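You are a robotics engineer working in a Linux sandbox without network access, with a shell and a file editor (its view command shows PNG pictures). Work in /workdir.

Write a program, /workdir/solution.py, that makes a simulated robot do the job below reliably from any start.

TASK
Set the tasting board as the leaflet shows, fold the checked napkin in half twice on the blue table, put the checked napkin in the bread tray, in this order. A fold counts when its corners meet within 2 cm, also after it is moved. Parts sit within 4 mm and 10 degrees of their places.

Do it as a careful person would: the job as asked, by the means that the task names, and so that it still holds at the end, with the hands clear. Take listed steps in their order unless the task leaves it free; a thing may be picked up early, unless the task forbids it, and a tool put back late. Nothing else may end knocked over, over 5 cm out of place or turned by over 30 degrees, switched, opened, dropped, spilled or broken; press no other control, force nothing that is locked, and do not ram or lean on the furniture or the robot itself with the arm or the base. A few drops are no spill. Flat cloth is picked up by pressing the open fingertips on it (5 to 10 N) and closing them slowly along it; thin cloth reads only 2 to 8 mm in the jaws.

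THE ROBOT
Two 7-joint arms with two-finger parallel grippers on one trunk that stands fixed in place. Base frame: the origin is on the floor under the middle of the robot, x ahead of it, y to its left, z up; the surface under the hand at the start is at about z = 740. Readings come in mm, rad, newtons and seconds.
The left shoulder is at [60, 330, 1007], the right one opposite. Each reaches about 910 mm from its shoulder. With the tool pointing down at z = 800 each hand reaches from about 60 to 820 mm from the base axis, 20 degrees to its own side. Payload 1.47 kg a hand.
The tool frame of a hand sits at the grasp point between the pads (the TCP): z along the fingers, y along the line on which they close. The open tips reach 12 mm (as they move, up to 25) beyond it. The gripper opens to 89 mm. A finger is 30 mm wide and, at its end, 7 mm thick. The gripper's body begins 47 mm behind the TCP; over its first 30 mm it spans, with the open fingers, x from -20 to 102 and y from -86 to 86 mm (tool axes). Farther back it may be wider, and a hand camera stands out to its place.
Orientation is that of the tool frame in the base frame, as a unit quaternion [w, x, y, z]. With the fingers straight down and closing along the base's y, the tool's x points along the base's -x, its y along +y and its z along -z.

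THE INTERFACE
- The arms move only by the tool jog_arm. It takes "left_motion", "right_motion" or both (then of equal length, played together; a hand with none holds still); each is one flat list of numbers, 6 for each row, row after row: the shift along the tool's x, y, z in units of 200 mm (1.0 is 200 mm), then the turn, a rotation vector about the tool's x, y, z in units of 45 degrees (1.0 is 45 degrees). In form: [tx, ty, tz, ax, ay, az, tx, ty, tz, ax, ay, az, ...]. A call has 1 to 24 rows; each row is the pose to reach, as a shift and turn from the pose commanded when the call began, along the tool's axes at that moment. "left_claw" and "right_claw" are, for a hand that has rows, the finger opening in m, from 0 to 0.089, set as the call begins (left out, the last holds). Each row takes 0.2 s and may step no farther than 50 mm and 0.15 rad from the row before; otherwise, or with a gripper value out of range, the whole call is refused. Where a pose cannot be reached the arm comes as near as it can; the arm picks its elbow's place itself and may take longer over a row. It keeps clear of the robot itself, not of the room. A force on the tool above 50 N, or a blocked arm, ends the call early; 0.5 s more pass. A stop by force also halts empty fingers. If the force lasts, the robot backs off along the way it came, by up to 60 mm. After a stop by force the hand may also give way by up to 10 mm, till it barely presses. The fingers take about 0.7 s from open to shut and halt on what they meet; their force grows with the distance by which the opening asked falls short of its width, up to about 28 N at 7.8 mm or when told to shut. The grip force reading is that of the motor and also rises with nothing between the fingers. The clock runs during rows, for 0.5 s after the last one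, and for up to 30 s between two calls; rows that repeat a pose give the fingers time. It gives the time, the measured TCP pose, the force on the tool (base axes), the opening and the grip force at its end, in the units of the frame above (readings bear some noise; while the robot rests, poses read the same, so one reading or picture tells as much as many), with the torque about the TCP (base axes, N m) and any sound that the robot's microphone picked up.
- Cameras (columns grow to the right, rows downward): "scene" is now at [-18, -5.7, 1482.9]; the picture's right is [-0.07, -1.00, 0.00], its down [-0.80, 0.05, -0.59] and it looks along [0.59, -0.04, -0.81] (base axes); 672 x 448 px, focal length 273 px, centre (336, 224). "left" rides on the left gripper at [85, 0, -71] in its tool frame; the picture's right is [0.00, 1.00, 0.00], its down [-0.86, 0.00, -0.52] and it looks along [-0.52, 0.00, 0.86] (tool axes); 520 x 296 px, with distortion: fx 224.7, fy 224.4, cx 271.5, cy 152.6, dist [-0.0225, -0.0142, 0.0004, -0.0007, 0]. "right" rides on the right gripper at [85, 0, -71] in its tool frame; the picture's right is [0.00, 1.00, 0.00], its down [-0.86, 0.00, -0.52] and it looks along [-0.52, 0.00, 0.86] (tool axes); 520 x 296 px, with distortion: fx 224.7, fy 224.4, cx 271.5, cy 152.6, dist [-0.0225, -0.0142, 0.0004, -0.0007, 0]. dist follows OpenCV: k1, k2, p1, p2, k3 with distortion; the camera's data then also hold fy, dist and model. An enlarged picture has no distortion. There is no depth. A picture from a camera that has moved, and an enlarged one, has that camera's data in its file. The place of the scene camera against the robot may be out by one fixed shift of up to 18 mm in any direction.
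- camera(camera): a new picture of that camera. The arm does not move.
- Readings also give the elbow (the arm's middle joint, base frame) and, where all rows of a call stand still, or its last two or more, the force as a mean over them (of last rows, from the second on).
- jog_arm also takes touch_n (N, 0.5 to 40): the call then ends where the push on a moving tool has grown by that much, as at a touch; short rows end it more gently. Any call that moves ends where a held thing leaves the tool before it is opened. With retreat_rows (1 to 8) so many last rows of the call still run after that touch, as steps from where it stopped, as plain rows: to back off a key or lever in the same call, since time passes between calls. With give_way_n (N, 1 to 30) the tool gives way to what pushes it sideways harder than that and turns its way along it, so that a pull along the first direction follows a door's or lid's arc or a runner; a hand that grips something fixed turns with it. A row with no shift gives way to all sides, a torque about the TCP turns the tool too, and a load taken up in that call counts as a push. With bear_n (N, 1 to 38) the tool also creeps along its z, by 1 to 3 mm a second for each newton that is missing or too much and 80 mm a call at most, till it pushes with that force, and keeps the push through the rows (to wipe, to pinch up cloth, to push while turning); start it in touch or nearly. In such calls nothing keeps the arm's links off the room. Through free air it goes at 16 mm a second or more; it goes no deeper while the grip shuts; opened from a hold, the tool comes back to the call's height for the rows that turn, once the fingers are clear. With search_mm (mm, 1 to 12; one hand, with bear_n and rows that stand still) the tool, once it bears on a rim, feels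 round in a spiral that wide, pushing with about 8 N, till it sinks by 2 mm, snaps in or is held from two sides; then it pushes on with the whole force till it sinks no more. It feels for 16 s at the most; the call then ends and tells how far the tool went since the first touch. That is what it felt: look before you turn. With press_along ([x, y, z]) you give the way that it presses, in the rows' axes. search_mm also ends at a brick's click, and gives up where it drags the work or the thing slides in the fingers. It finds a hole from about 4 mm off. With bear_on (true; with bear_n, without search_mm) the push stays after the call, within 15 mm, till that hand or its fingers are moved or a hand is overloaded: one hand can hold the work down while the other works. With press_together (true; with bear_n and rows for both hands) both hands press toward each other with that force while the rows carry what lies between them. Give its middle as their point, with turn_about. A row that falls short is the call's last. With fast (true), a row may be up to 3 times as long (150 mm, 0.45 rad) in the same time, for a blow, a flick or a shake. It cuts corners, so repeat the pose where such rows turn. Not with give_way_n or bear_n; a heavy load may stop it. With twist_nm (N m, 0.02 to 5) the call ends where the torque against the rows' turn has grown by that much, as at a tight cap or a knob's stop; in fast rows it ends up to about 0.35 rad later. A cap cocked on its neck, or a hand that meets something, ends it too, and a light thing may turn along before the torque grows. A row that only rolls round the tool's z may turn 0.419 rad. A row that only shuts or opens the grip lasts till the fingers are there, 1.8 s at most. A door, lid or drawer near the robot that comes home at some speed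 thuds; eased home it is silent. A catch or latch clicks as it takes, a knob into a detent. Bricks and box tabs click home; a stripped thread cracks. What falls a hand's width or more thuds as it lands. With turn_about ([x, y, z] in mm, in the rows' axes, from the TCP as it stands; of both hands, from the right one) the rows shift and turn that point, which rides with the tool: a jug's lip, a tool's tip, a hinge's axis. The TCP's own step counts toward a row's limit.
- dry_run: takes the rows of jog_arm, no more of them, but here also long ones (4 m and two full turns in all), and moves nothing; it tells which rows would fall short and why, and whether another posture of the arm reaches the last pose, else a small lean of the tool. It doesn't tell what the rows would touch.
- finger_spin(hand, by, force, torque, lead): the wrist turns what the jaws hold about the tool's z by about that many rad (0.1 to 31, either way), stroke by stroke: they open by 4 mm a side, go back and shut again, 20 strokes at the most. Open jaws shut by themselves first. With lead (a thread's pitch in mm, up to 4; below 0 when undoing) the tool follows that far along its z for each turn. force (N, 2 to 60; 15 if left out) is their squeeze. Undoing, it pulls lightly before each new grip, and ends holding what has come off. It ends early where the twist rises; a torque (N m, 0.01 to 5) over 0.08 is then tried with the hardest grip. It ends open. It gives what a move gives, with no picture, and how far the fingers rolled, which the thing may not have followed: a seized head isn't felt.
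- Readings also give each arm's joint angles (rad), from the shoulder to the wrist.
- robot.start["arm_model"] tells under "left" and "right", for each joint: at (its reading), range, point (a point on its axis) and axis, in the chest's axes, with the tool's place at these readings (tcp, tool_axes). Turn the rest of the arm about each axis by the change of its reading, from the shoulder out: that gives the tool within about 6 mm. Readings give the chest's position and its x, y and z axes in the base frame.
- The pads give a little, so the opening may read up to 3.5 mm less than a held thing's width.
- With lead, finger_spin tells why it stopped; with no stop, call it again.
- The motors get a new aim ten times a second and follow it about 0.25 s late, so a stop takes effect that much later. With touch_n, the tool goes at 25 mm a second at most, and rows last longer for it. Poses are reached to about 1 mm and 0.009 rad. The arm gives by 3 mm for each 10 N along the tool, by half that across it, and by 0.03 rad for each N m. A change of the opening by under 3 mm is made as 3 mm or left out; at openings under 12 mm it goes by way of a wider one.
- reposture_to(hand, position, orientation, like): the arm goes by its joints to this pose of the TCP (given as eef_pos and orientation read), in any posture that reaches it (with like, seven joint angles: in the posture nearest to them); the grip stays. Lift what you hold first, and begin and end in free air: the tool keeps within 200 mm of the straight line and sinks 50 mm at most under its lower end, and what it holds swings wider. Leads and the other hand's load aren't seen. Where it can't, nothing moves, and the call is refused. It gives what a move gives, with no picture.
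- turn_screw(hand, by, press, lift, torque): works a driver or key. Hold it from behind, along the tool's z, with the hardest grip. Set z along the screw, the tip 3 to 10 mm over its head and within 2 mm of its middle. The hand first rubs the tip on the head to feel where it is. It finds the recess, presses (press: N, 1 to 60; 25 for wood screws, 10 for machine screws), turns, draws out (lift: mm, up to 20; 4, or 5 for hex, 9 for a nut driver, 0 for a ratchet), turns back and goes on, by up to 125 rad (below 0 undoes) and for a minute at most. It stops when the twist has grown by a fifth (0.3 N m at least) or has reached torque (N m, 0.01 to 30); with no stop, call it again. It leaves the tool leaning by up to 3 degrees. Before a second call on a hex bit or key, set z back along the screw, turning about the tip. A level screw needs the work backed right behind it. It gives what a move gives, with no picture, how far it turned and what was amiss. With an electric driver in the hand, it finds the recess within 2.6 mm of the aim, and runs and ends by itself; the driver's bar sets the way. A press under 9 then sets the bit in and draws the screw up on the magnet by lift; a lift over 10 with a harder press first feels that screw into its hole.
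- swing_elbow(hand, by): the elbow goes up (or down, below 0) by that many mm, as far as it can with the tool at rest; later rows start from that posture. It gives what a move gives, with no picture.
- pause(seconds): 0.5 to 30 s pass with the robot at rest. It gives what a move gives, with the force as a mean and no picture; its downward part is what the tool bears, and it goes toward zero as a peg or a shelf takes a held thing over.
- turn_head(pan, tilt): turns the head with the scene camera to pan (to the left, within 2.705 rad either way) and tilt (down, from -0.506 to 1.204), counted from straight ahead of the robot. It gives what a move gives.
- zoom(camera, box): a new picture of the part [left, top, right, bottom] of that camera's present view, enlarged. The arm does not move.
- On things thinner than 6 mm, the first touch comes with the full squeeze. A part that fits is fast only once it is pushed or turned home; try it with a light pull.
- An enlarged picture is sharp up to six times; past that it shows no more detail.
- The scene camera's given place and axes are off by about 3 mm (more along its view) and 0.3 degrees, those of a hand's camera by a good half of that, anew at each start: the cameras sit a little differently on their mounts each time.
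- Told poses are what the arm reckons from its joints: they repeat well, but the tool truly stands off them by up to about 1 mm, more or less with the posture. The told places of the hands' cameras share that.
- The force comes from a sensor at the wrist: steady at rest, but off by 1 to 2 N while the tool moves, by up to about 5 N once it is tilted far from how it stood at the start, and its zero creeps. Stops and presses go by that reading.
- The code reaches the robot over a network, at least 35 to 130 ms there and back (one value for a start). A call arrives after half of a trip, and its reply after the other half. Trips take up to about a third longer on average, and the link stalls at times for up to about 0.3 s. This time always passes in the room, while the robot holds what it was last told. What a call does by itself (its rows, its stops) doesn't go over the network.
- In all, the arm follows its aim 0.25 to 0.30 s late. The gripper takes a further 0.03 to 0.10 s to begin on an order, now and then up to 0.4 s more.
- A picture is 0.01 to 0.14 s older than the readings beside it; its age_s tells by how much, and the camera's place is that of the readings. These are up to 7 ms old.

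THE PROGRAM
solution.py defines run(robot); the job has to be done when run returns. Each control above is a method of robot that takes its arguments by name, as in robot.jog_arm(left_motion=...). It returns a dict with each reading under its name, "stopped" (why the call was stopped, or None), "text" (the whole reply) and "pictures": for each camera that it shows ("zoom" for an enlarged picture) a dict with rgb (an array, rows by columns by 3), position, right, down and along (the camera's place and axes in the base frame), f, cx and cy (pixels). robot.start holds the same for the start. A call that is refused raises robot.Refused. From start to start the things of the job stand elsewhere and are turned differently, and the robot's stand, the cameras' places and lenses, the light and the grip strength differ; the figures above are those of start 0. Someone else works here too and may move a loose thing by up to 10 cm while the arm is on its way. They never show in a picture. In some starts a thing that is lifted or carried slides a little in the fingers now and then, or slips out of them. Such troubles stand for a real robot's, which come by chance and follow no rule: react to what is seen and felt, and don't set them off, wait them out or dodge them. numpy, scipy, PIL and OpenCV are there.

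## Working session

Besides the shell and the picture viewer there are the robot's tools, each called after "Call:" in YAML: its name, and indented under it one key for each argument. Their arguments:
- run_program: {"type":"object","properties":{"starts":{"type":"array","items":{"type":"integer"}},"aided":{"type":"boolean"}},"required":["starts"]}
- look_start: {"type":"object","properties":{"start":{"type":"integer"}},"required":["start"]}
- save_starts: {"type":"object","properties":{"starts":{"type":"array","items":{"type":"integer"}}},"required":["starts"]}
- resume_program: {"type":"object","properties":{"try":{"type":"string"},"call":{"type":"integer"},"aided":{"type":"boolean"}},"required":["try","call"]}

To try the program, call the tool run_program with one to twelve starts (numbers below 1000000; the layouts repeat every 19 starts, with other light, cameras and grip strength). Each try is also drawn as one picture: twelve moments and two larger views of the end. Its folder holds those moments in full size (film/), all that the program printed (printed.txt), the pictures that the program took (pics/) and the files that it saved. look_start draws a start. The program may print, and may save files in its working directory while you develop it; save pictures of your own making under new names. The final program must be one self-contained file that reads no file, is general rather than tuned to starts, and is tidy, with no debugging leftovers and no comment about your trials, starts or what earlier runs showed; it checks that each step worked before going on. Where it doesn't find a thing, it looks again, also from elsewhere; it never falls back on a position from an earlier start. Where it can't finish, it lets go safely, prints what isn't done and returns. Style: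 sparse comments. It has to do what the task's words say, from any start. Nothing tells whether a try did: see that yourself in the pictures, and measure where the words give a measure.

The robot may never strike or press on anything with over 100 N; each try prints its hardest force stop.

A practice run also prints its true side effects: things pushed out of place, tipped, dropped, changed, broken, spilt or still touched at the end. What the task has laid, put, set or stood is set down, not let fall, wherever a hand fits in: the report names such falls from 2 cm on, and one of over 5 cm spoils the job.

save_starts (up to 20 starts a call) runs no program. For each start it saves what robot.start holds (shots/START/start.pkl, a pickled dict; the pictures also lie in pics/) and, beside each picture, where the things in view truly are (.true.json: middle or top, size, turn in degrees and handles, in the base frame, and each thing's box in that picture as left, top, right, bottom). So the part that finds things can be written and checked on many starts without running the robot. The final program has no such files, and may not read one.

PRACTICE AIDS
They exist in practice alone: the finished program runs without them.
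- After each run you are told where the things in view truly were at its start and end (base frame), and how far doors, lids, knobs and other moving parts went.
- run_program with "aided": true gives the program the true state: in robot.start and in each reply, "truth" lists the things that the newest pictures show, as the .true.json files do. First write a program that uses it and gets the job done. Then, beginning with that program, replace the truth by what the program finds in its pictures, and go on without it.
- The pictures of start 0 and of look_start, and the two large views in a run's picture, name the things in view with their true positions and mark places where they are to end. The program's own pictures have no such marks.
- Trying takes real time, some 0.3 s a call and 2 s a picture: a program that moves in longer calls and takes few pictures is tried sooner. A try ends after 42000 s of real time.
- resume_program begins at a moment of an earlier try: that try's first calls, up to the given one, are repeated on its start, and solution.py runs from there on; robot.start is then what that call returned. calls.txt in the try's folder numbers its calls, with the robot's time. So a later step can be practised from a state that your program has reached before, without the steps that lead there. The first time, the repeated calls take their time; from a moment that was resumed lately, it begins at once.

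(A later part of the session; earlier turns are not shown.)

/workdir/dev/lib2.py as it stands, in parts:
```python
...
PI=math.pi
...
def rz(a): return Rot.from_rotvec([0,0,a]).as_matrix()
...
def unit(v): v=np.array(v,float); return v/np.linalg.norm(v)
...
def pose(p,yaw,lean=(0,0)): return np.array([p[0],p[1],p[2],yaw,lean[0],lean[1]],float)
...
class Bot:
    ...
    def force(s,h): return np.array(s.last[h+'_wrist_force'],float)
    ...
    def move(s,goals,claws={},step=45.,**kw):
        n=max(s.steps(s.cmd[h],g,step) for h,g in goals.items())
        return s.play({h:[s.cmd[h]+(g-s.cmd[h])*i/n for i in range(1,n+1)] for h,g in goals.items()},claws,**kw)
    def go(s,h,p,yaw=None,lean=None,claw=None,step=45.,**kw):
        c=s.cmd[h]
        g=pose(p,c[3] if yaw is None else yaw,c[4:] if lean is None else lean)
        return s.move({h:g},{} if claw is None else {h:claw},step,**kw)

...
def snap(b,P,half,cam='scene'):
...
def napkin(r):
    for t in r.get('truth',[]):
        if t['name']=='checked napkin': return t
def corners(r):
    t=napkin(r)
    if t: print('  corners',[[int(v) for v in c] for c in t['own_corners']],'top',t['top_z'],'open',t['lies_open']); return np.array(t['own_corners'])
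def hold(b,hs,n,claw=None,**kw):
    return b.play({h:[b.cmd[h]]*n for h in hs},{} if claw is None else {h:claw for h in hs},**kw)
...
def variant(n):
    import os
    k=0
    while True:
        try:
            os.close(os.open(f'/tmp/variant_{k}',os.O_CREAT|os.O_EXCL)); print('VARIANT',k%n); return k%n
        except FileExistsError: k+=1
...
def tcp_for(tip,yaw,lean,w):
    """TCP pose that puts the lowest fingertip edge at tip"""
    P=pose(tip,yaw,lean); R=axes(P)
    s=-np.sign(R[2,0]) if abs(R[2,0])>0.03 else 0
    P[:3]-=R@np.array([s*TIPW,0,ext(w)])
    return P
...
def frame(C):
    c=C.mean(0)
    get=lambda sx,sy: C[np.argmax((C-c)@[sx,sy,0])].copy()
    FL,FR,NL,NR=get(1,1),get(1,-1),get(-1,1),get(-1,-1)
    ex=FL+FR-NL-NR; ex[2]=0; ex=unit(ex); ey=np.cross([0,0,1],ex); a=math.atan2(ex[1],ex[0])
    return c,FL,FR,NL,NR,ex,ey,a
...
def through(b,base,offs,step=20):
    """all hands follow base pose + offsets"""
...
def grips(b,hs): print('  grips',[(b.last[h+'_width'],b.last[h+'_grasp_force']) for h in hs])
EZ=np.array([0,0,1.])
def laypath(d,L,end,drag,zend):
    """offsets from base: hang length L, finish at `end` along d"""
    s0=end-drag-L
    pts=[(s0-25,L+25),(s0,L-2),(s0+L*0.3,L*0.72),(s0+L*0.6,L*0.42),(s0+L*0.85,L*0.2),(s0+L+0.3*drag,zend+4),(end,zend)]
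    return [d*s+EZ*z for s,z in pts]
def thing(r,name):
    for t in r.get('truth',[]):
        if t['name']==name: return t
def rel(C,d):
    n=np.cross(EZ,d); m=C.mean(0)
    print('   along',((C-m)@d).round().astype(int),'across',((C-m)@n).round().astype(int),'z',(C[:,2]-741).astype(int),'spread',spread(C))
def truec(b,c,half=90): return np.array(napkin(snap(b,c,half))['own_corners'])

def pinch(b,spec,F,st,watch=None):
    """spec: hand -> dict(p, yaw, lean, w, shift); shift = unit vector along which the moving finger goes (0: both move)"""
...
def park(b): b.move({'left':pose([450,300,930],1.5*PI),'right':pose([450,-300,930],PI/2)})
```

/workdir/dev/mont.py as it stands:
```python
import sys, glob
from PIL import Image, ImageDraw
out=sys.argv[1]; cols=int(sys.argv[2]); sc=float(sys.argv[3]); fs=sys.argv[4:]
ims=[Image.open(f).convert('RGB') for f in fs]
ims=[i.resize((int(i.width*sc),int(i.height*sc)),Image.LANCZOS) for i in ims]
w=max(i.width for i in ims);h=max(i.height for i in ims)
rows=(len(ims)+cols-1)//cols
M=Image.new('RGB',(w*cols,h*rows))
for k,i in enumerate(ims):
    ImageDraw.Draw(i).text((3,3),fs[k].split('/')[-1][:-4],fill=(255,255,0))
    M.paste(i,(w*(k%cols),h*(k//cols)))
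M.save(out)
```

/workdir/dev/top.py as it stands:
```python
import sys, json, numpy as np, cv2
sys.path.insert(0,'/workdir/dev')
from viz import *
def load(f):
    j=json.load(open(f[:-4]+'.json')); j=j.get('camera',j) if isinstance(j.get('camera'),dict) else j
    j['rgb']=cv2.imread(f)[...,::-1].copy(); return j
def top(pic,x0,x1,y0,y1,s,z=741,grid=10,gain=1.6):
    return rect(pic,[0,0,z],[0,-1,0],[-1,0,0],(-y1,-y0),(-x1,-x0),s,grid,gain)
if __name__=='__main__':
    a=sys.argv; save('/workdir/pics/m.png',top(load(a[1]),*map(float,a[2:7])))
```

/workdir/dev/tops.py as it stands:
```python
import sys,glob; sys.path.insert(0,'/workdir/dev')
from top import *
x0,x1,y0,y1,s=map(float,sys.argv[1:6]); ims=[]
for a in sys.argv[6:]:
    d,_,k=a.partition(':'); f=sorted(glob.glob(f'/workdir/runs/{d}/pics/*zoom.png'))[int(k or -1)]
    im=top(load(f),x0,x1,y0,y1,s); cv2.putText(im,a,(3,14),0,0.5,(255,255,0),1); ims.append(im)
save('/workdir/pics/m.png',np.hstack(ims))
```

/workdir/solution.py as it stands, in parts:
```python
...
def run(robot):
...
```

Call:
run_program:
  starts: [0,19,38,57]
  aided: true

```text
start 0: the program ran to its end; ended at 94 s after 55 calls; force stops 0; side effects: none; picture: runs/022_start0/film.png
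truly, at the start (base frame, mm): beer tasting board middle [652.0, -414.0, 751.0], turned -76.0 degrees; tasting glass middle [509.0, -237.0, 784.0], turned 14.0 degrees; wheat beer card middle [370.0, -408.0, 770.0], turned -90.0 degrees; tasting glass middle [485.0, -345.0, 784.0], turned -122.0 degrees; pale beer card middle [370.0, -275.0, 770.0], turned -90.0 degrees; tasting glass middle [328.0, -417.0, 784.0], turned -3.0 degrees; amber beer card middle [370.0, -474.0, 770.0], turned -90.0 degrees; tasting glass middle [508.0, -478.0, 784.0], turned 24.0 degrees; hoppy beer card middle [370.0, -342.0, 770.0], turned -90.0 degrees; checked napkin middle [516.0, 5.0, 740.0], its own corners [[325.0, 186.0, 741.0], [338.0, -176.0, 741.0], [698.0, -170.0, 741.0], [685.0, 193.0, 741.0]], 100% lying open; blue table top [645.0, -30.0, 740.0], turned -90.0 degrees; bread tray top [602.0, 366.0, 745.0], turned -98.0 degrees; leaflet middle [867.0, -378.0, 873.0], turned -86.0 degrees
truly, at the end (base frame, mm): beer tasting board middle [652.0, -414.0, 751.0], turned -76.0 degrees; tasting glass middle [509.0, -237.0, 784.0], turned 14.0 degrees; wheat beer card middle [370.0, -408.0, 770.0], turned -90.0 degrees; tasting glass middle [485.0, -345.0, 784.0], turned -122.0 degrees; pale beer card middle [370.0, -275.0, 770.0], turned -90.0 degrees; tasting glass middle [328.0, -417.0, 784.0], turned -3.0 degrees; amber beer card middle [370.0, -474.0, 770.0], turned -90.0 degrees; tasting glass middle [508.0, -478.0, 784.0], turned 24.0 degrees; hoppy beer card middle [370.0, -342.0, 770.0], turned -90.0 degrees; checked napkin middle [627.0, 316.0, 762.0], its own corners [[701.0, 414.0, 746.0], [679.0, 220.0, 741.0], [666.0, 227.0, 743.0], [699.0, 423.0, 747.0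]], 28% lying open; blue table top [645.0, -30.0, 740.0], turned -90.0 degrees; bread tray top [602.0, 366.0, 745.0], turned -98.0 degrees; bread tray middle [602.0, 366.0, 755.0], turned -98.0 degrees; leaflet middle [867.0, -378.0, 873.0], turned -86.0 degrees
VARIANT 1
pinch [(2.0, 28.1), (2.0, 27.6)] [[8, 7], [10, 5]]
  corners [[327, 84, 742], [334, 77, 741], [695, 86, 741], [687, 92, 742]] top 753.0 open 0.53
pinch [(3.2, 28.3), (9.5, 26.7)] [[11, 9], [14, 10]]
   along [-20 -13  14  18] across [ 4 -8 -3  8] z [36 31 35 52] spread 42
  grips [(3.2, 28.2), (3.2, 9.4)]
[-0.1 -3.4 -0.3] [-0.7  3.1 -0.4]
   along [ 7 -5 -6  5] across [-3  9  2 -8] z [0 0 0 3] spread 20
pinch [(10.0, 27.2)] [[8, 9, 7, 8, 10, 8]]
   along [ 7 -5 -6  3] across [-3 10  2 -9] z [0 0 0 3] spread 21
   along [-15  12  18 -15] across [-21  15   9  -3] z [26  0  0 31] spread 52
  grips [(9.2, 25.0)]
   along [-2 -7  7  2] across [ -94  101   96 -103] z [5 0 2 6] spread 204

start 19: the program ran to its end; ended at 100 s after 55 calls; force stops 0; side effects: none; picture: runs/022_start19/film.png
truly, at the start (base frame, mm): beer tasting board middle [652.0, -414.0, 751.0], turned -76.0 degrees; tasting glass middle [509.0, -237.0, 784.0], turned 14.0 degrees; wheat beer card middle [370.0, -408.0, 770.0], turned -90.0 degrees; tasting glass middle [485.0, -345.0, 784.0], turned -122.0 degrees; pale beer card middle [370.0, -275.0, 770.0], turned -90.0 degrees; tasting glass middle [328.0, -417.0, 784.0], turned -3.0 degrees; amber beer card middle [370.0, -474.0, 770.0], turned -90.0 degrees; tasting glass middle [508.0, -478.0, 784.0], turned 24.0 degrees; hoppy beer card middle [370.0, -342.0, 770.0], turned -90.0 degrees; checked napkin middle [516.0, 5.0, 740.0], its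 own corners [[325.0, 186.0, 741.0], [338.0, -176.0, 741.0], [698.0, -170.0, 741.0], [685.0, 193.0, 741.0]], 100% lying open; blue table top [645.0, -30.0, 740.0], turned -90.0 degrees; bread tray top [602.0, 366.0, 745.0], turned -98.0 degrees; leaflet middle [867.0, -378.0, 873.0], turned -86.0 degrees
truly, at the end (base frame, mm): beer tasting board middle [652.0, -414.0, 751.0], turned -76.0 degrees; tasting glass middle [509.0, -237.0, 784.0], turned 14.0 degrees; wheat beer card middle [370.0, -408.0, 770.0], turned -90.0 degrees; tasting glass middle [485.0, -345.0, 784.0], turned -122.0 degrees; pale beer card middle [370.0, -275.0, 770.0], turned -90.0 degrees; tasting glass middle [328.0, -417.0, 784.0], turned -3.0 degrees; amber beer card middle [370.0, -474.0, 770.0], turned -90.0 degrees; tasting glass middle [508.0, -478.0, 784.0], turned 24.0 degrees; hoppy beer card middle [370.0, -342.0, 770.0], turned -90.0 degrees; checked napkin middle [603.0, 362.0, 753.0], its own corners [[557.0, 345.0, 770.0], [512.0, 426.0, 750.0], [532.0, 422.0, 752.0], [561.0, 454.0, 746.0]], 24% lying open; blue table top [645.0, -30.0, 740.0], turned -90.0 degrees; bread tray top [602.0, 366.0, 745.0], turned -98.0 degrees; bread tray middle [602.0, 366.0, 755.0], turned -98.0 degrees; leaflet middle [867.0, -378.0, 873.0], turned -86.0 degrees
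VARIANT 2
pinch [(1.9, 26.5), (1.9, 26.9)] [[7, 7], [8, 7]]
  corners [[329, 85, 742], [338, 80, 741], [698, 85, 741], [690, 92, 742]] top 754.0 open 0.53
pinch [(4.9, 6.9), (2.7, 26.7)] [[8, 8], [11, 9]]
   along [-17 -12  13  16] across [-14 -15   6  23] z [18 21 27 47] spread 58
  grips [(4.3, 5.3), (2.7, 26.9)]
[-0.1  0.  -0.1] [ 0.2  0.  -0.1]
   along [-17  -8   0  25] across [-15 -14   7  23] z [0 0 0 0] spread 57
pinch [(8.9, 26.6)] [[7, 8, 8, 10, 10, 9]]
   along [-11  -8  -2  21] across [-13 -16   5  24] z [1 0 0 0] spread 49
   along [-26  -5  14  17] across [ -6 -20   3  23] z [28 21 20 36] spread 53
  grips [(2.7, 12.4)]
   along [ 26 -30 -10  14] across [-64  10   9  45] z [29  9 11  5] spread 112

start 38: the program ran to its end; ended at 102 s after 55 calls; force stops 0; side effects: none; picture: runs/022_start38/film.png
truly, at the start (base frame, mm): beer tasting board middle [652.0, -415.0, 751.0], turned -76.0 degrees; tasting glass middle [509.0, -237.0, 784.0], turned 14.0 degrees; wheat beer card middle [370.0, -408.0, 770.0], turned -90.0 degrees; tasting glass middle [485.0, -345.0, 784.0], turned -122.0 degrees; pale beer card middle [370.0, -276.0, 770.0], turned -90.0 degrees; tasting glass middle [328.0, -417.0, 784.0], turned -3.0 degrees; amber beer card middle [370.0, -474.0, 770.0], turned -90.0 degrees; tasting glass middle [508.0, -478.0, 784.0], turned 24.0 degrees; hoppy beer card middle [370.0, -342.0, 770.0], turned -90.0 degrees; checked napkin middle [516.0, 5.0, 740.0], its own corners [[325.0, 186.0, 741.0], [338.0, -176.0, 741.0], [698.0, -171.0, 741.0], [685.0, 193.0, 741.0]], 100% lying open; blue table top [645.0, -30.0, 740.0], turned -90.0 degrees; bread tray top [602.0, 366.0, 745.0], turned -98.0 degrees
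truly, at the end (base frame, mm): beer tasting board middle [652.0, -415.0, 751.0], turned -76.0 degrees; tasting glass middle [509.0, -237.0, 784.0], turned 14.0 degrees; wheat beer card middle [370.0, -408.0, 770.0], turned -90.0 degrees; tasting glass middle [485.0, -345.0, 784.0], turned -122.0 degrees; pale beer card middle [370.0, -276.0, 770.0], turned -90.0 degrees; tasting glass middle [328.0, -417.0, 784.0], turned -3.0 degrees; amber beer card middle [370.0, -474.0, 770.0], turned -90.0 degrees; tasting glass middle [508.0, -478.0, 784.0], turned 24.0 degrees; hoppy beer card middle [370.0, -342.0, 770.0], turned -90.0 degrees; checked napkin middle [626.0, 364.0, 762.0], its own corners [[630.0, 348.0, 745.0], [702.0, 303.0, 758.0], [717.0, 260.0, 776.0], [654.0, 347.0, 746.0]], 19% lying open; blue table top [645.0, -30.0, 740.0], turned -90.0 degrees; bread tray top [602.0, 366.0, 745.0], turned -98.0 degrees; bread tray middle [602.0, 366.0, 755.0], turned -98.0 degrees; leaflet middle [866.0, -378.0, 873.0], turned -86.0 degrees
VARIANT 0
pinch [(2.0, 10.0), (2.0, 27.9)] [[7, 6], [11, 6]]
  corners [[327, 86, 742], [334, 81, 741], [695, 86, 741], [687, 91, 742]] top 753.0 open 0.53
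pinch [(3.6, 4.3), (4.0, 8.3)] [[8, 8], [10, 7]]
   along [  0 -28  25   3] across [ 46 -42 -57  53] z [33  0  0 36] spread 118
  grips [(2.0, 27.8), (4.0, 9.0)]
[-0.3 -0.1  0. ] [-0.3  0.  -0.3]
   along [ -2  24 -10 -12] across [-61  29  97 -64] z [0 0 0 1] spread 161
pinch [(2.8, 27.7)] [[9, 10, 8, 8, 10, 8]]
   along [ -1  22 -11 -11] across [-62  30  97 -66] z [0 0 0 1] spread 163
   along [  1  20  -5 -15] across [-39  20  77 -59] z [0 1 0 0] spread 136
  grips [(2.4, 28.3)]
   along [ 50 -28 -48  26] across [-27   8  48 -29] z [ 4 17 35  5] spread 128

start 57: the program ran to its end; ended at 100 s after 55 calls; force stops 0; side effects: none; picture: runs/022_start57/film.png
truly, at the start (base frame, mm): beer tasting board middle [652.0, -414.0, 751.0], turned -76.0 degrees; tasting glass middle [509.0, -237.0, 784.0], turned 14.0 degrees; wheat beer card middle [370.0, -408.0, 770.0], turned -90.0 degrees; tasting glass middle [485.0, -345.0, 784.0], turned -122.0 degrees; pale beer card middle [370.0, -275.0, 770.0], turned -90.0 degrees; tasting glass middle [328.0, -417.0, 784.0], turned -3.0 degrees; amber beer card middle [370.0, -474.0, 770.0], turned -90.0 degrees; tasting glass middle [508.0, -478.0, 784.0], turned 24.0 degrees; hoppy beer card middle [370.0, -342.0, 770.0], turned -90.0 degrees; checked napkin middle [516.0, 5.0, 740.0], its own corners [[325.0, 186.0, 741.0], [338.0, -176.0, 741.0], [698.0, -170.0, 741.0], [685.0, 193.0, 741.0]], 100% lying open; blue table top [645.0, -30.0, 740.0], turned -90.0 degrees; bread tray top [602.0, 366.0, 745.0], turned -98.0 degrees
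truly, at the end (base frame, mm): beer tasting board middle [652.0, -414.0, 751.0], turned -76.0 degrees; tasting glass middle [509.0, -237.0, 784.0], turned 14.0 degrees; wheat beer card middle [370.0, -408.0, 770.0], turned -90.0 degrees; tasting glass middle [485.0, -345.0, 784.0], turned -122.0 degrees; pale beer card middle [370.0, -275.0, 770.0], turned -90.0 degrees; tasting glass middle [328.0, -417.0, 784.0], turned -3.0 degrees; amber beer card middle [370.0, -474.0, 770.0], turned -90.0 degrees; tasting glass middle [508.0, -478.0, 784.0], turned 24.0 degrees; hoppy beer card middle [370.0, -342.0, 770.0], turned -90.0 degrees; checked napkin middle [627.0, 386.0, 759.0], its own corners [[692.0, 287.0, 746.0], [718.0, 354.0, 746.0], [721.0, 347.0, 775.0], [729.0, 398.0, 757.0]], 23% lying open; blue table top [645.0, -30.0, 740.0], turned -90.0 degrees; bread tray top [602.0, 366.0, 745.0], turned -98.0 degrees; bread tray middle [602.0, 366.0, 755.0], turned -98.0 degrees; leaflet middle [867.0, -378.0, 873.0], turned -86.0 degrees
VARIANT 3
pinch [(2.0, 26.2), (2.0, 25.7)] [[7, 8], [8, 6]]
  corners [[328, 85, 742], [336, 79, 741], [696, 87, 741], [688, 92, 742]] top 753.0 open 0.53
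pinch [(0.0, 18.2), (2.3, 3.3)] [[10, 8], [10, 9]]
   along [-60 -57  59  58] across [-15  -9   9  15] z [1 0 0 1] spread 123
  grips [(0.0, 18.8), (2.3, 3.3)]
[-0.2 -0.3 -0.4] [ 0.   0.3 -0.7]
   along [ 36  31 -34 -34] across [-8 -3 11 -1] z [1 0 0 0] spread 72
pinch [(2.3, 2.6)] [[9, 10, 7, 8, 9, 10]]
   along [ 38  34 -37 -35] across [-11  -4  14   1] z [1 0 0 1] spread 79
   along [ 46   7 -18 -35] across [  5  -1  13 -17] z [ 0  6  0 11] spread 85
  grips [(1.7, 25.7)]
   along [14 -2 -6 -7] across [ 62  -8  -1 -53] z [ 5  5 34 16] spread 118
```

```bash
cd /workdir && cat > dev/zs.py <<'E'
import sys,glob,subprocess
fs=[]
idx=[int(i) for i in sys.argv[2].split(',')]
for d in sys.argv[3:]:
    for r in sorted(glob.glob(f'/workdir/runs/{d}')):
        z=sorted(glob.glob(r+'/pics/*zoom.png')); fs+=[z[i] for i in idx]
subprocess.run(['python3','/workdir/dev/mont.py','/workdir/pics/m.png',str(len(idx)),sys.argv[1]]+fs)
E
python3 dev/zs.py 0.48 1,2,4,5 '022_*'
```

```text
(no output)
```

View /workdir/pics/m.png

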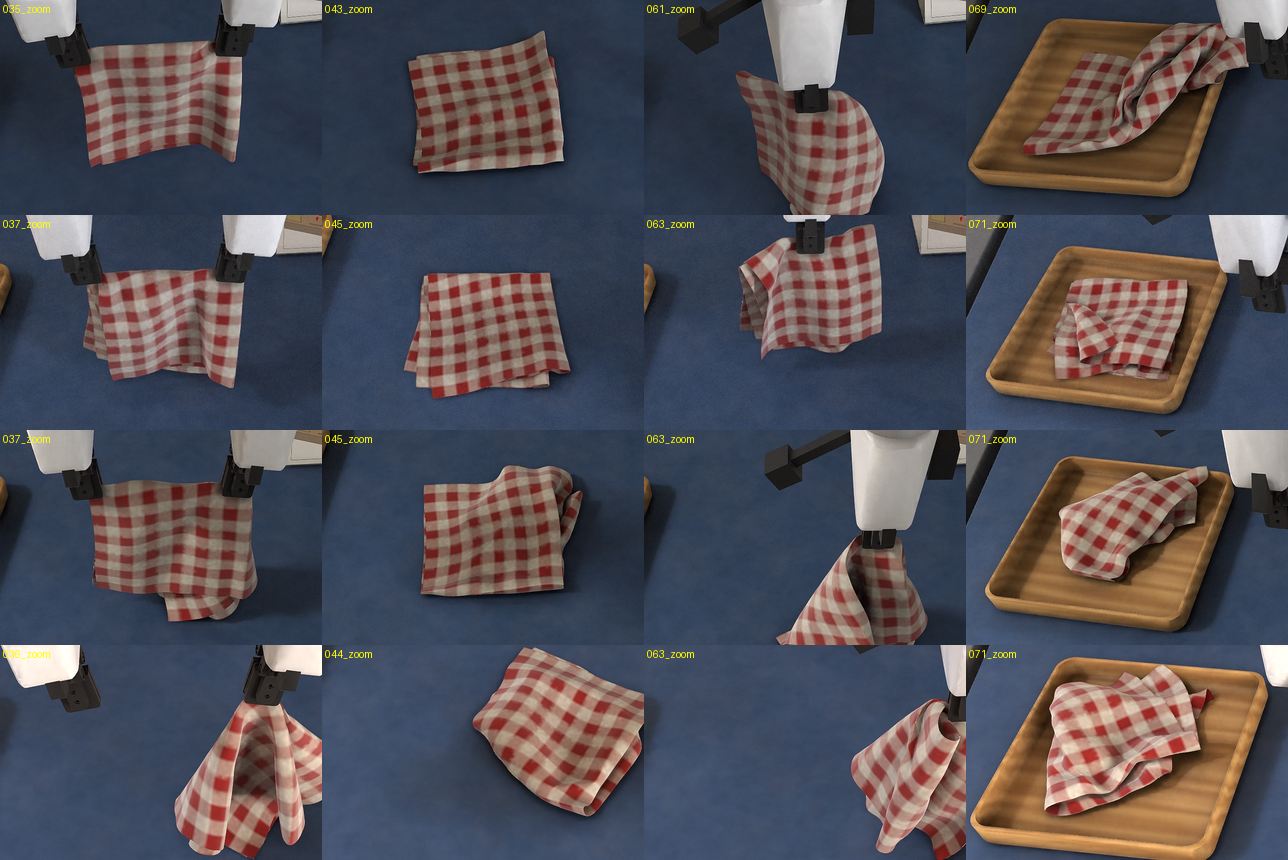

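```bash
cd /workdir
grep -n zoom runs/022_start0/calls.txt; python3 dev/tops.py 400 700 -120 130 2.2 022_start0:2
```

```text
17:17 32.5 s zoom
28:28 48.3 s zoom
34:34 60.2 s zoom
47:47 76.8 s zoom
49:49 79.4 s zoom
55:55 94.1 s zoom
```

View /workdir/pics/m.png

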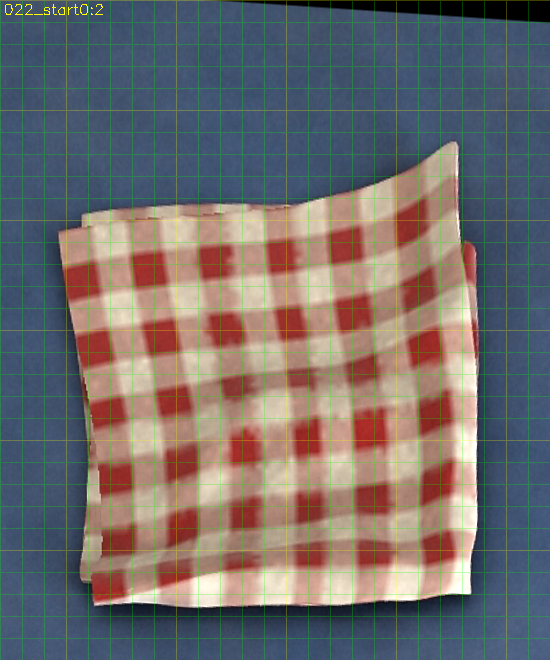

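```bash
cd /workdir && cat dev/lib2.py > solution.py; cat >> solution.py <<'E'
def run(robot):
    b=Bot(robot); ez=EZ; h='left'
    O=np.array([426,-91,741.]); d=unit([-1,-1,0]); c=O-d*120
    rel(truec(b,c,60),d)
    base=pinch(b,{h:dict(p=O+d*(8-58)/2,yaw=0.75*PI,lean=-d[:2]*0.04,w=66,shift=-d)},9,9)
    rel(truec(b,c,60),d)
    through(b,base,[ez*60+d*10,ez*150-d*30,ez*250-d*60]); rel(truec(b,c+ez*120,60),d); grips(b,base)
    T=np.array([602,366,745.]); ty=math.radians(-8); d=rz(ty)@d
    base={h:tcp_for(T+ez*1,0.75*PI+ty,(0,0),0)}
    through(b,base,laypath(d,195,75,40,12)); rel(truec(b,T,60),d)
    hold(b,[h],3,claw=40)
    through(b,base,[ez*120+d*75])
    b.go(h,[450,50,1000])
    rel(truec(b,T,60),d)
E
```

```text
(no output)
```

Call:
resume_program:
  try: "022_start0"
  call: 34
  aided: true

```text
start 0: the program ran to its end; ended at 96 s after 25 calls; force stops 0; side effects: none; picture: runs/023_start0/film.png
truly, at the start (base frame, mm): beer tasting board middle [652.0, -414.0, 751.0], turned -76.0 degrees; tasting glass middle [509.0, -237.0, 784.0], turned 14.0 degrees; wheat beer card middle [370.0, -408.0, 770.0], turned -90.0 degrees; tasting glass middle [485.0, -345.0, 784.0], turned -122.0 degrees; pale beer card middle [370.0, -275.0, 770.0], turned -90.0 degrees; tasting glass middle [328.0, -417.0, 784.0], turned -3.0 degrees; amber beer card middle [370.0, -474.0, 770.0], turned -90.0 degrees; tasting glass middle [508.0, -478.0, 784.0], turned 24.0 degrees; hoppy beer card middle [370.0, -342.0, 770.0], turned -90.0 degrees; checked napkin middle [516.0, 5.0, 740.0], its own corners [[325.0, 186.0, 741.0], [338.0, -176.0, 741.0], [698.0, -170.0, 741.0], [685.0, 193.0, 741.0]], 100% lying open; blue table top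 [645.0, -30.0, 740.0], turned -90.0 degrees; bread tray top [602.0, 366.0, 745.0], turned -98.0 degrees; leaflet middle [867.0, -378.0, 873.0], turned -86.0 degrees
truly, at the end (base frame, mm): beer tasting board middle [652.0, -414.0, 751.0], turned -76.0 degrees; tasting glass middle [509.0, -237.0, 784.0], turned 14.0 degrees; wheat beer card middle [370.0, -408.0, 770.0], turned -90.0 degrees; tasting glass middle [485.0, -345.0, 784.0], turned -122.0 degrees; pale beer card middle [370.0, -275.0, 770.0], turned -90.0 degrees; tasting glass middle [328.0, -417.0, 784.0], turned -3.0 degrees; amber beer card middle [370.0, -474.0, 770.0], turned -90.0 degrees; tasting glass middle [508.0, -478.0, 784.0], turned 24.0 degrees; hoppy beer card middle [370.0, -342.0, 770.0], turned -90.0 degrees; checked napkin middle [758.0, 443.0, 763.0], its own corners [[701.0, 451.0, 746.0], [700.0, 438.0, 747.0], [721.0, 401.0, 767.0], [724.0, 425.0, 758.0]], 21% lying open; blue table top [645.0, -30.0, 740.0], turned -90.0 degrees; bread tray top [602.0, 366.0, 745.0], turned -98.0 degrees; leaflet middle [867.0, -378.0, 873.0], turned -86.0 degrees; bread tray middle [602.0, 366.0, 755.0], turned -98.0 degrees
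   along [ 3  3 -3 -2] across [-7 10  6 -9] z [0 0 0 3] spread 20
pinch [(5.2, 5.0)] [[10, 11, 11, 10, 11, 12, 10]]
   along [ 3  3 -3 -3] across [-7 10  6 -9] z [0 0 0 3] spread 20
   along [ 3  1 -2 -2] across [-12   0  13  -1] z [48 54 53 60] spread 26
  grips [(2.8, 27.9)]
SHORT left [542. 321. 783.] [732.9 441.6 991.8] [-0.168, 1.068, 0.03, 0.328, -0.03, 1.744, -1.079]
   along [ 3  2 -1 -4] across [-13  -3  16   1] z [22 28 29 35] spread 30
   along [-5  4  9 -8] across [-24 -14  28  11] z [ 5  6 26 17] spread 58
```

```bash
cd /workdir && python3 dev/zs.py 0.48 -4,-3,-2,-1 '023_*'
cat dev/lib2.py > solution.py; cat >> solution.py <<'E'
def run(robot):
    b=Bot(robot); ez=EZ
    c=np.array([510,0,741.]); C2=truec(b,c,90); ex=np.array([1.,0,0])
    o=np.argsort(C2@ex); n=C2[o[:2]].mean(0); f=C2[o[2:]].mean(0); ex=unit((f-n)*[1,1,0]); ey=np.cross(ez,ex); a=math.atan2(ex[1],ex[0])
    m=(n+f)/2; m[2]=741
    base=pinch(b,{'right':dict(p=m-ey*163,yaw=PI/2+a,lean=ey[:2]*0.1,w=56,shift=(0,0))},10,14)
    b.go('left',m+ey*140+ez*110,yaw=1.5*PI+a,lean=(0,-0.25),claw=89)
    for z in (14,40,70,100,130):
        through(b,base,[ez*z]); rel(truec(b,c,80),ex); robot.camera(camera='left')
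E
```

```text
(no output)
```

View /workdir/pics/m.png

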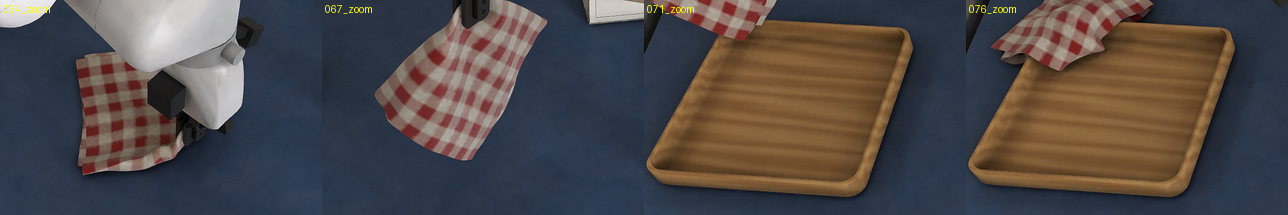

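Call:
resume_program:
  try: "022_start0"
  call: 17
  aided: true

```text
start 0: the program ran to its end; ended at 53 s after 28 calls; force stops 0; side effects: bread napkin is still touched; picture: runs/024_start0/film.png
truly, at the start (base frame, mm): beer tasting board middle [652.0, -414.0, 751.0], turned -76.0 degrees; tasting glass middle [509.0, -237.0, 784.0], turned 14.0 degrees; wheat beer card middle [370.0, -408.0, 770.0], turned -90.0 degrees; tasting glass middle [485.0, -345.0, 784.0], turned -122.0 degrees; pale beer card middle [370.0, -275.0, 770.0], turned -90.0 degrees; tasting glass middle [328.0, -417.0, 784.0], turned -3.0 degrees; amber beer card middle [370.0, -474.0, 770.0], turned -90.0 degrees; tasting glass middle [508.0, -478.0, 784.0], turned 24.0 degrees; hoppy beer card middle [370.0, -342.0, 770.0], turned -90.0 degrees; checked napkin middle [516.0, 5.0, 740.0], its own corners [[325.0, 186.0, 741.0], [338.0, -176.0, 741.0], [698.0, -170.0, 741.0], [685.0, 193.0, 741.0]], 100% lying open; blue table top [645.0, -30.0, 740.0], turned -90.0 degrees; bread tray top [602.0, 366.0, 745.0], turned -98.0 degrees; leaflet middle [867.0, -378.0, 873.0], turned -86.0 degrees
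truly, at the end (base frame, mm): beer tasting board middle [652.0, -414.0, 751.0], turned -76.0 degrees; tasting glass middle [509.0, -237.0, 784.0], turned 14.0 degrees; wheat beer card middle [370.0, -408.0, 770.0], turned -90.0 degrees; tasting glass middle [485.0, -345.0, 784.0], turned -122.0 degrees; pale beer card middle [370.0, -275.0, 770.0], turned -90.0 degrees; tasting glass middle [328.0, -417.0, 784.0], turned -3.0 degrees; amber beer card middle [370.0, -474.0, 770.0], turned -90.0 degrees; tasting glass middle [508.0, -478.0, 784.0], turned 24.0 degrees; hoppy beer card middle [370.0, -342.0, 770.0], turned -90.0 degrees; checked napkin middle [518.0, -35.0, 793.0], its own corners [[406.0, 24.0, 742.0], [414.0, 22.0, 741.0], [594.0, 33.0, 741.0], [566.0, 36.0, 742.0]], 22% lying open; blue table top [645.0, -30.0, 740.0], turned -90.0 degrees; bread tray top [602.0, 366.0, 745.0], turned -98.0 degrees; bread tray middle [602.0, 366.0, 755.0], turned -98.0 degrees
pinch [(3.2, 11.3)] [[13, 13, 12, 10]]
   along [-178 -170  178  170] across [ 4  0 -5  1] z [1 0 0 1] spread 356
   along [-171 -163  173  161] across [ 3 -1 -5  2] z [1 0 0 1] spread 344
   along [-156 -148  158  146] across [ 0 -3 -1  5] z [1 0 0 1] spread 313
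   along [-130 -122  132  119] across [ 0 -3 -1  5] z [1 0 0 1] spread 262
   along [-90 -82  98  73] across [-3 -5  2  6] z [1 0 0 1] spread 188
```

```bash
cd /workdir && python3 dev/mont.py pics/m.png 4 0.52 $(ls runs/024_start0/pics/*zoom.png | tail -4) $(ls runs/024_start0/pics/0[1-9]*_left.png | tail -4)
```

```text
(no output)
```

View /workdir/pics/m.png

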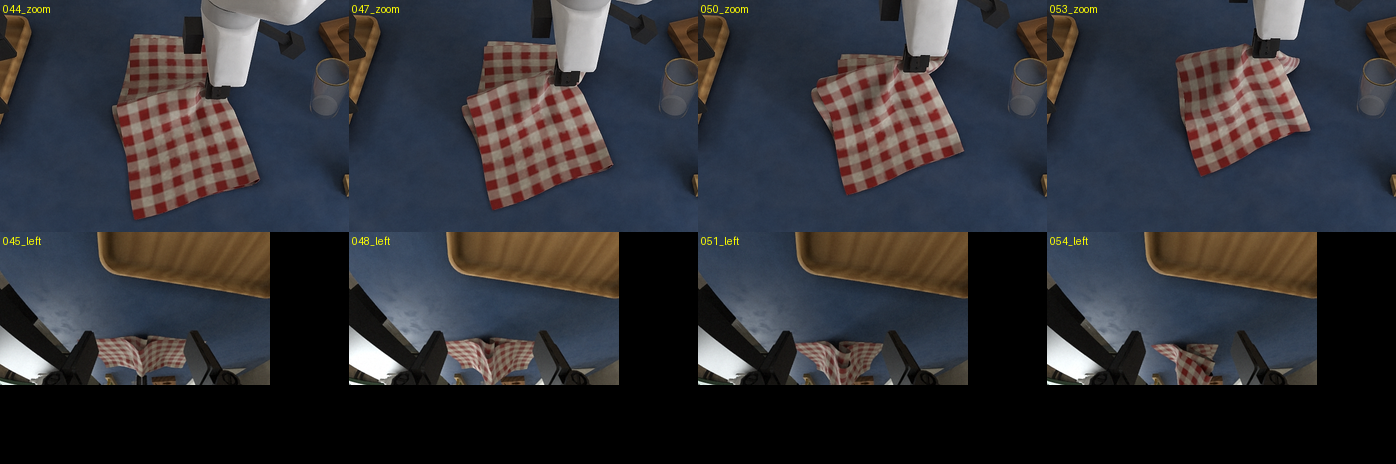

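```bash
cd /workdir
cat dev/lib2.py > solution.py; cat >> solution.py <<'E'
def run(robot):
    b=Bot(robot); v=variant(4); ez=EZ
    tray=thing(robot.start,'bread tray')
    C=np.array(napkin(robot.start)['own_corners'])
    c,FL,FR,NL,NR,ex,ey,a=frame(C)
    zl,w2,F2,ten=[(40,50,6,0),(60,56,6,0),(60,56,3,4),(40,44,8,4)][v]
    b.move({'left':pose([560,200,950],PI),'right':pose([360,-200,950],PI)})
    F,N=(FL+FR)/2-ex*14,(NL+NR)/2+ex*26
    base=pinch(b,{'left':dict(p=F,yaw=PI+a,lean=ex[:2]*0.3,w=40,shift=(0,0)),'right':dict(p=N,yaw=PI+a,lean=(0,0),w=40,shift=(0,0))},7,40)
    through(b,base,[ez*195]+laypath(ey,170,85,60,10))
    hold(b,list(base),3,claw=30)
    through(b,base,[ez*100+ey*85])
    park(b)
    C2=corners(snap(b,c,100))
    o=np.argsort(C2@ex); n=C2[o[:2]].mean(0); f=C2[o[2:]].mean(0); ex=unit((f-n)*[1,1,0]); ey=np.cross(ez,ex); a=math.atan2(ex[1],ex[0])
    m=(n+f)/2; m[2]=741
    base=pinch(b,{'left':dict(p=m+ey*163,yaw=1.5*PI+a,lean=-ey[:2]*0.1,w=56,shift=(0,0))},10,14)
    through(b,base,[ez*zl]); rel(truec(b,c,70),ex)
    b2=pinch(b,{'right':dict(p=m+ey*14,yaw=PI/2+a,lean=ey[:2]*0.1,w=w2,shift=(0,0))},F2,50)
    rel(truec(b,c,70),ex)
    base.update(b2); base['right'][:3]-=ey*ten
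    through(b,base,[ez*zl,ez*195]); rel(truec(b,c+ez*120,60),ex); grips(b,base); print(b.force('left'),b.force('right'))
    d=ex
    through(b,base,laypath(d,160,70,60,10))
    hold(b,list(base),3,claw=30)
    through(b,base,[ez*100+d*70])
    park(b)
    C3=truec(b,c,60); rel(C3,d)
    O=C3.mean(0)+ex*175+ey*175; d=unit(ex+ey); h='left'
    base=pinch(b,{h:dict(p=O+d*(8-58)/2,yaw=0.75*PI+a,lean=-d[:2]*0.04,w=66,shift=-d)},9,9)
    through(b,base,[ez*60+d*10,ez*150-d*30,ez*240-d*60]); rel(truec(b,c+ez*120,60),d); grips(b,base)
    T=np.array(tray['top']); ty=math.radians((tray['yaw']+45)%90-45); d=rz(ty+PI/4)[:,0]
    base={h:tcp_for(T+ez*1,0.75*PI+ty,(0,0),0)}
    through(b,base,laypath(d,195,72,30,12))
    hold(b,[h],3,claw=40)
    through(b,base,[ez*120+d*72])
    b.go(h,[450,50,1000])
    rel(truec(b,T,60),d)
E
rm -f /tmp/variant_*
```

```text
(no output)
```

Call:
run_program:
  starts: [0,19,38,57]
  aided: true

```text
start 0: the program crashed; ended at 21 s after 12 calls; force stops 0; side effects: bread napkin is still touched; picture: runs/025_start0/film.png
truly, at the start (base frame, mm): beer tasting board middle [652.0, -414.0, 751.0], turned -76.0 degrees; tasting glass middle [509.0, -237.0, 784.0], turned 14.0 degrees; wheat beer card middle [370.0, -408.0, 770.0], turned -90.0 degrees; tasting glass middle [485.0, -345.0, 784.0], turned -122.0 degrees; pale beer card middle [370.0, -275.0, 770.0], turned -90.0 degrees; tasting glass middle [328.0, -417.0, 784.0], turned -3.0 degrees; amber beer card middle [370.0, -474.0, 770.0], turned -90.0 degrees; tasting glass middle [508.0, -478.0, 784.0], turned 24.0 degrees; hoppy beer card middle [370.0, -342.0, 770.0], turned -90.0 degrees; checked napkin middle [516.0, 5.0, 740.0], its own corners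 [[325.0, 186.0, 741.0], [338.0, -176.0, 741.0], [698.0, -170.0, 741.0], [685.0, 193.0, 741.0]], 100% lying open; blue table top [645.0, -30.0, 740.0], turned -90.0 degrees; bread tray top [602.0, 366.0, 745.0], turned -98.0 degrees; leaflet middle [867.0, -378.0, 873.0], turned -86.0 degrees
truly, at the end (base frame, mm): beer tasting board middle [652.0, -414.0, 751.0], turned -76.0 degrees; tasting glass middle [509.0, -237.0, 784.0], turned 14.0 degrees; wheat beer card middle [370.0, -408.0, 770.0], turned -90.0 degrees; tasting glass middle [485.0, -345.0, 784.0], turned -122.0 degrees; pale beer card middle [370.0, -275.0, 770.0], turned -90.0 degrees; tasting glass middle [328.0, -417.0, 784.0], turned -3.0 degrees; amber beer card middle [370.0, -474.0, 770.0], turned -90.0 degrees; tasting glass middle [508.0, -478.0, 784.0], turned 24.0 degrees; hoppy beer card middle [370.0, -342.0, 770.0], turned -90.0 degrees; checked napkin middle [519.0, -115.0, 858.0], its own corners [[331.0, -132.0, 771.0], [339.0, -135.0, 772.0], [697.0, -100.0, 771.0], [689.0, -92.0, 771.0]], 8% lying open; blue table top [645.0, -30.0, 740.0], turned -90.0 degrees; bread tray top [602.0, 366.0, 745.0], turned -98.0 degrees; leaflet middle [867.0, -378.0, 873.0], turned -86.0 degrees
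VARIANT 3
pinch [(2.0, 28.1), (2.0, 27.6)] [[8, 7], [10, 5]]
SHORT left [680. -95. 903.] [ 679.2 -105.   965.1] [0.675, 1.121, -0.031, 0.394, -0.161, 1.391, 0.696]
SHORT right [ 359. -101.  900.] [ 359.6 -125.9  961.9] [-0.101, -0.447, 0.628, 2.403, 0.283, 1.122, 0.332]
Traceback (most recent call last):
  File "solution.py", line 186, in run
    through(b,base,[ez*195]+laypath(ey,170,85,60,10))
    ~~~~~~~^^^^^^^^^^^^^^^^^^^^^^^^^^^^^^^^^^^^^^^^^^
  File "solution.py", line 118, in through
    b.play(paths)
    ~~~~~~^^^^^^^
  File "solution.py", line 40, in play
    s.last = s.r.jog_arm(**a)
             ~~~~~~~~~~~^^^^^
Refused: row 1 steps farther than a row can; nothing moved

start 19: the program crashed; ended at 22 s after 12 calls; force stops 0; side effects: bread napkin is still touched; picture: runs/025_start19/film.png
truly, at the start (base frame, mm): beer tasting board middle [652.0, -414.0, 751.0], turned -76.0 degrees; tasting glass middle [509.0, -237.0, 784.0], turned 14.0 degrees; wheat beer card middle [370.0, -408.0, 770.0], turned -90.0 degrees; tasting glass middle [485.0, -345.0, 784.0], turned -122.0 degrees; pale beer card middle [370.0, -275.0, 770.0], turned -90.0 degrees; tasting glass middle [328.0, -417.0, 784.0], turned -3.0 degrees; amber beer card middle [370.0, -474.0, 770.0], turned -90.0 degrees; tasting glass middle [508.0, -478.0, 784.0], turned 24.0 degrees; hoppy beer card middle [370.0, -342.0, 770.0], turned -90.0 degrees; checked napkin middle [516.0, 5.0, 740.0], its own corners [[325.0, 186.0, 741.0], [338.0, -176.0, 741.0], [698.0, -170.0, 741.0], [685.0, 193.0, 741.0]], 100% lying open; blue table top [645.0, -30.0, 740.0], turned -90.0 degrees; bread tray top [602.0, 366.0, 745.0], turned -98.0 degrees; leaflet middle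 [867.0, -378.0, 873.0], turned -86.0 degrees
truly, at the end (base frame, mm): beer tasting board middle [652.0, -414.0, 751.0], turned -76.0 degrees; tasting glass middle [509.0, -237.0, 784.0], turned 14.0 degrees; wheat beer card middle [370.0, -408.0, 770.0], turned -90.0 degrees; tasting glass middle [485.0, -345.0, 784.0], turned -122.0 degrees; pale beer card middle [370.0, -275.0, 770.0], turned -90.0 degrees; tasting glass middle [328.0, -417.0, 784.0], turned -3.0 degrees; amber beer card middle [370.0, -474.0, 770.0], turned -90.0 degrees; tasting glass middle [508.0, -478.0, 784.0], turned 24.0 degrees; hoppy beer card middle [370.0, -342.0, 770.0], turned -90.0 degrees; checked napkin middle [520.0, -114.0, 857.0], its own corners [[332.0, -124.0, 770.0], [341.0, -129.0, 770.0], [700.0, -107.0, 771.0], [691.0, -104.0, 769.0]], 7% lying open; blue table top [645.0, -30.0, 740.0], turned -90.0 degrees; bread tray top [602.0, 366.0, 745.0], turned -98.0 degrees; leaflet middle [867.0, -378.0, 873.0], turned -86.0 degrees
VARIANT 0
pinch [(1.9, 26.5), (1.9, 26.9)] [[7, 7], [8, 7]]
SHORT left [680. -95. 902.] [ 679.5 -104.3  963.3] [0.679, 1.143, -0.054, 0.358, -0.138, 1.407, 0.689]
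SHORT right [ 359. -101.  900.] [ 359.2 -126.7  960.6] [-0.199, -0.478, 0.709, 2.403, 0.339, 1.136, 0.288]
Traceback (most recent call last):
  File "solution.py", line 186, in run
    through(b,base,[ez*195]+laypath(ey,170,85,60,10))
    ~~~~~~~^^^^^^^^^^^^^^^^^^^^^^^^^^^^^^^^^^^^^^^^^^
  File "solution.py", line 118, in through
    b.play(paths)
    ~~~~~~^^^^^^^
  File "solution.py", line 40, in play
    s.last = s.r.jog_arm(**a)
             ~~~~~~~~~~~^^^^^
Refused: row 1 steps farther than a row can; nothing moved

start 38: the program crashed; ended at 23 s after 12 calls; force stops 0; side effects: bread napkin is still touched; picture: runs/025_start38/film.png
truly, at the start (base frame, mm): beer tasting board middle [652.0, -415.0, 751.0], turned -76.0 degrees; tasting glass middle [509.0, -237.0, 784.0], turned 14.0 degrees; wheat beer card middle [370.0, -408.0, 770.0], turned -90.0 degrees; tasting glass middle [485.0, -345.0, 784.0], turned -122.0 degrees; pale beer card middle [370.0, -276.0, 770.0], turned -90.0 degrees; tasting glass middle [328.0, -417.0, 784.0], turned -3.0 degrees; amber beer card middle [370.0, -474.0, 770.0], turned -90.0 degrees; tasting glass middle [508.0, -478.0, 784.0], turned 24.0 degrees; hoppy beer card middle [370.0, -342.0, 770.0], turned -90.0 degrees; checked napkin middle [516.0, 5.0, 740.0], its own corners [[325.0, 186.0, 741.0], [338.0, -176.0, 741.0], [698.0, -171.0, 741.0], [685.0, 193.0, 741.0]], 100% lying open; blue table top [645.0, -30.0, 740.0], turned -90.0 degrees; bread tray top [602.0, 366.0, 745.0], turned -98.0 degrees
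truly, at the end (base frame, mm): beer tasting board middle [652.0, -415.0, 751.0], turned -76.0 degrees; tasting glass middle [509.0, -237.0, 784.0], turned 14.0 degrees; wheat beer card middle [370.0, -408.0, 770.0], turned -90.0 degrees; tasting glass middle [485.0, -345.0, 784.0], turned -122.0 degrees; pale beer card middle [370.0, -276.0, 770.0], turned -90.0 degrees; tasting glass middle [328.0, -417.0, 784.0], turned -3.0 degrees; amber beer card middle [370.0, -474.0, 770.0], turned -90.0 degrees; tasting glass middle [508.0, -478.0, 784.0], turned 24.0 degrees; hoppy beer card middle [370.0, -342.0, 770.0], turned -90.0 degrees; checked napkin middle [518.0, -113.0, 857.0], its own corners [[329.0, -120.0, 771.0], [344.0, -131.0, 770.0], [696.0, -106.0, 770.0], [689.0, -102.0, 769.0]], 8% lying open; blue table top [645.0, -30.0, 740.0], turned -90.0 degrees; bread tray top [602.0, 366.0, 745.0], turned -98.0 degrees; leaflet middle [866.0, -378.0, 873.0], turned -86.0 degrees
VARIANT 2
pinch [(2.0, 10.1), (2.0, 27.9)] [[7, 7], [10, 5]]
SHORT left [680. -96. 903.] [ 679.6 -102.5  964.1] [0.677, 1.127, -0.054, 0.386, -0.136, 1.398, 0.682]
SHORT right [ 359. -101.  899.] [ 360.1 -126.1  960.9] [-0.08, -0.433, 0.609, 2.402, 0.269, 1.119, 0.351]
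Traceback (most recent call last):
  File "solution.py", line 186, in run
    through(b,base,[ez*195]+laypath(ey,170,85,60,10))
    ~~~~~~~^^^^^^^^^^^^^^^^^^^^^^^^^^^^^^^^^^^^^^^^^^
  File "solution.py", line 118, in through
    b.play(paths)
    ~~~~~~^^^^^^^
  File "solution.py", line 40, in play
    s.last = s.r.jog_arm(**a)
             ~~~~~~~~~~~^^^^^
Refused: row 1 steps farther than a row can; nothing moved

start 57: the program crashed; ended at 22 s after 12 calls; force stops 0; side effects: bread napkin is still touched; picture: runs/025_start57/film.png
truly, at the start (base frame, mm): beer tasting board middle [652.0, -414.0, 751.0], turned -76.0 degrees; tasting glass middle [509.0, -237.0, 784.0], turned 14.0 degrees; wheat beer card middle [370.0, -408.0, 770.0], turned -90.0 degrees; tasting glass middle [485.0, -345.0, 784.0], turned -122.0 degrees; pale beer card middle [370.0, -275.0, 770.0], turned -90.0 degrees; tasting glass middle [328.0, -417.0, 784.0], turned -3.0 degrees; amber beer card middle [370.0, -474.0, 770.0], turned -90.0 degrees; tasting glass middle [508.0, -478.0, 784.0], turned 24.0 degrees; hoppy beer card middle [370.0, -342.0, 770.0], turned -90.0 degrees; checked napkin middle [516.0, 5.0, 740.0], its own corners [[325.0, 186.0, 741.0], [338.0, -176.0, 741.0], [698.0, -170.0, 741.0], [685.0, 193.0, 741.0]], 100% lying open; blue table top [645.0, -30.0, 740.0], turned -90.0 degrees; bread tray top [602.0, 366.0, 745.0], turned -98.0 degrees
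truly, at the end (base frame, mm): beer tasting board middle [652.0, -414.0, 751.0], turned -76.0 degrees; tasting glass middle [509.0, -237.0, 784.0], turned 14.0 degrees; wheat beer card middle [370.0, -408.0, 770.0], turned -90.0 degrees; tasting glass middle [485.0, -345.0, 784.0], turned -122.0 degrees; pale beer card middle [370.0, -275.0, 770.0], turned -90.0 degrees; tasting glass middle [328.0, -417.0, 784.0], turned -3.0 degrees; amber beer card middle [370.0, -474.0, 770.0], turned -90.0 degrees; tasting glass middle [508.0, -478.0, 784.0], turned 24.0 degrees; hoppy beer card middle [370.0, -342.0, 770.0], turned -90.0 degrees; checked napkin middle [520.0, -113.0, 857.0], its own corners [[331.0, -120.0, 771.0], [339.0, -127.0, 771.0], [699.0, -109.0, 770.0], [691.0, -106.0, 770.0]], 8% lying open; blue table top [645.0, -30.0, 740.0], turned -90.0 degrees; bread tray top [602.0, 366.0, 745.0], turned -98.0 degrees; leaflet middle [867.0, -378.0, 873.0], turned -86.0 degrees
VARIANT 1
pinch [(2.0, 26.2), (2.0, 25.7)] [[7, 8], [8, 6]]
SHORT left [680. -95. 902.] [ 680.  -103.3  961.8] [0.705, 1.089, -0.152, 0.466, -0.058, 1.354, 0.677]
SHORT right [ 359. -101.  900.] [ 359.3 -126.2  961.6] [-0.133, -0.454, 0.654, 2.402, 0.298, 1.129, 0.325]
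Traceback (most recent call last):
  File "solution.py", line 186, in run
    through(b,base,[ez*195]+laypath(ey,170,85,60,10))
    ~~~~~~~^^^^^^^^^^^^^^^^^^^^^^^^^^^^^^^^^^^^^^^^^^
  File "solution.py", line 118, in through
    b.play(paths)
    ~~~~~~^^^^^^^
  File "solution.py", line 40, in play
    s.last = s.r.jog_arm(**a)
             ~~~~~~~~~~~^^^^^
Refused: row 1 steps farther than a row can; nothing moved
```

```bash
cd /workdir && python3 dev/zs.py 0.42 2,3,4,5,6 '025_*'
```

```text
Traceback (most recent call last):
  File "/workdir/dev/zs.py", line 6, in <module>
    z=sorted(glob.glob(r+'/pics/*zoom.png')); fs+=[z[i] for i in idx]
                                                   ~^^^
IndexError: list index out of range
```

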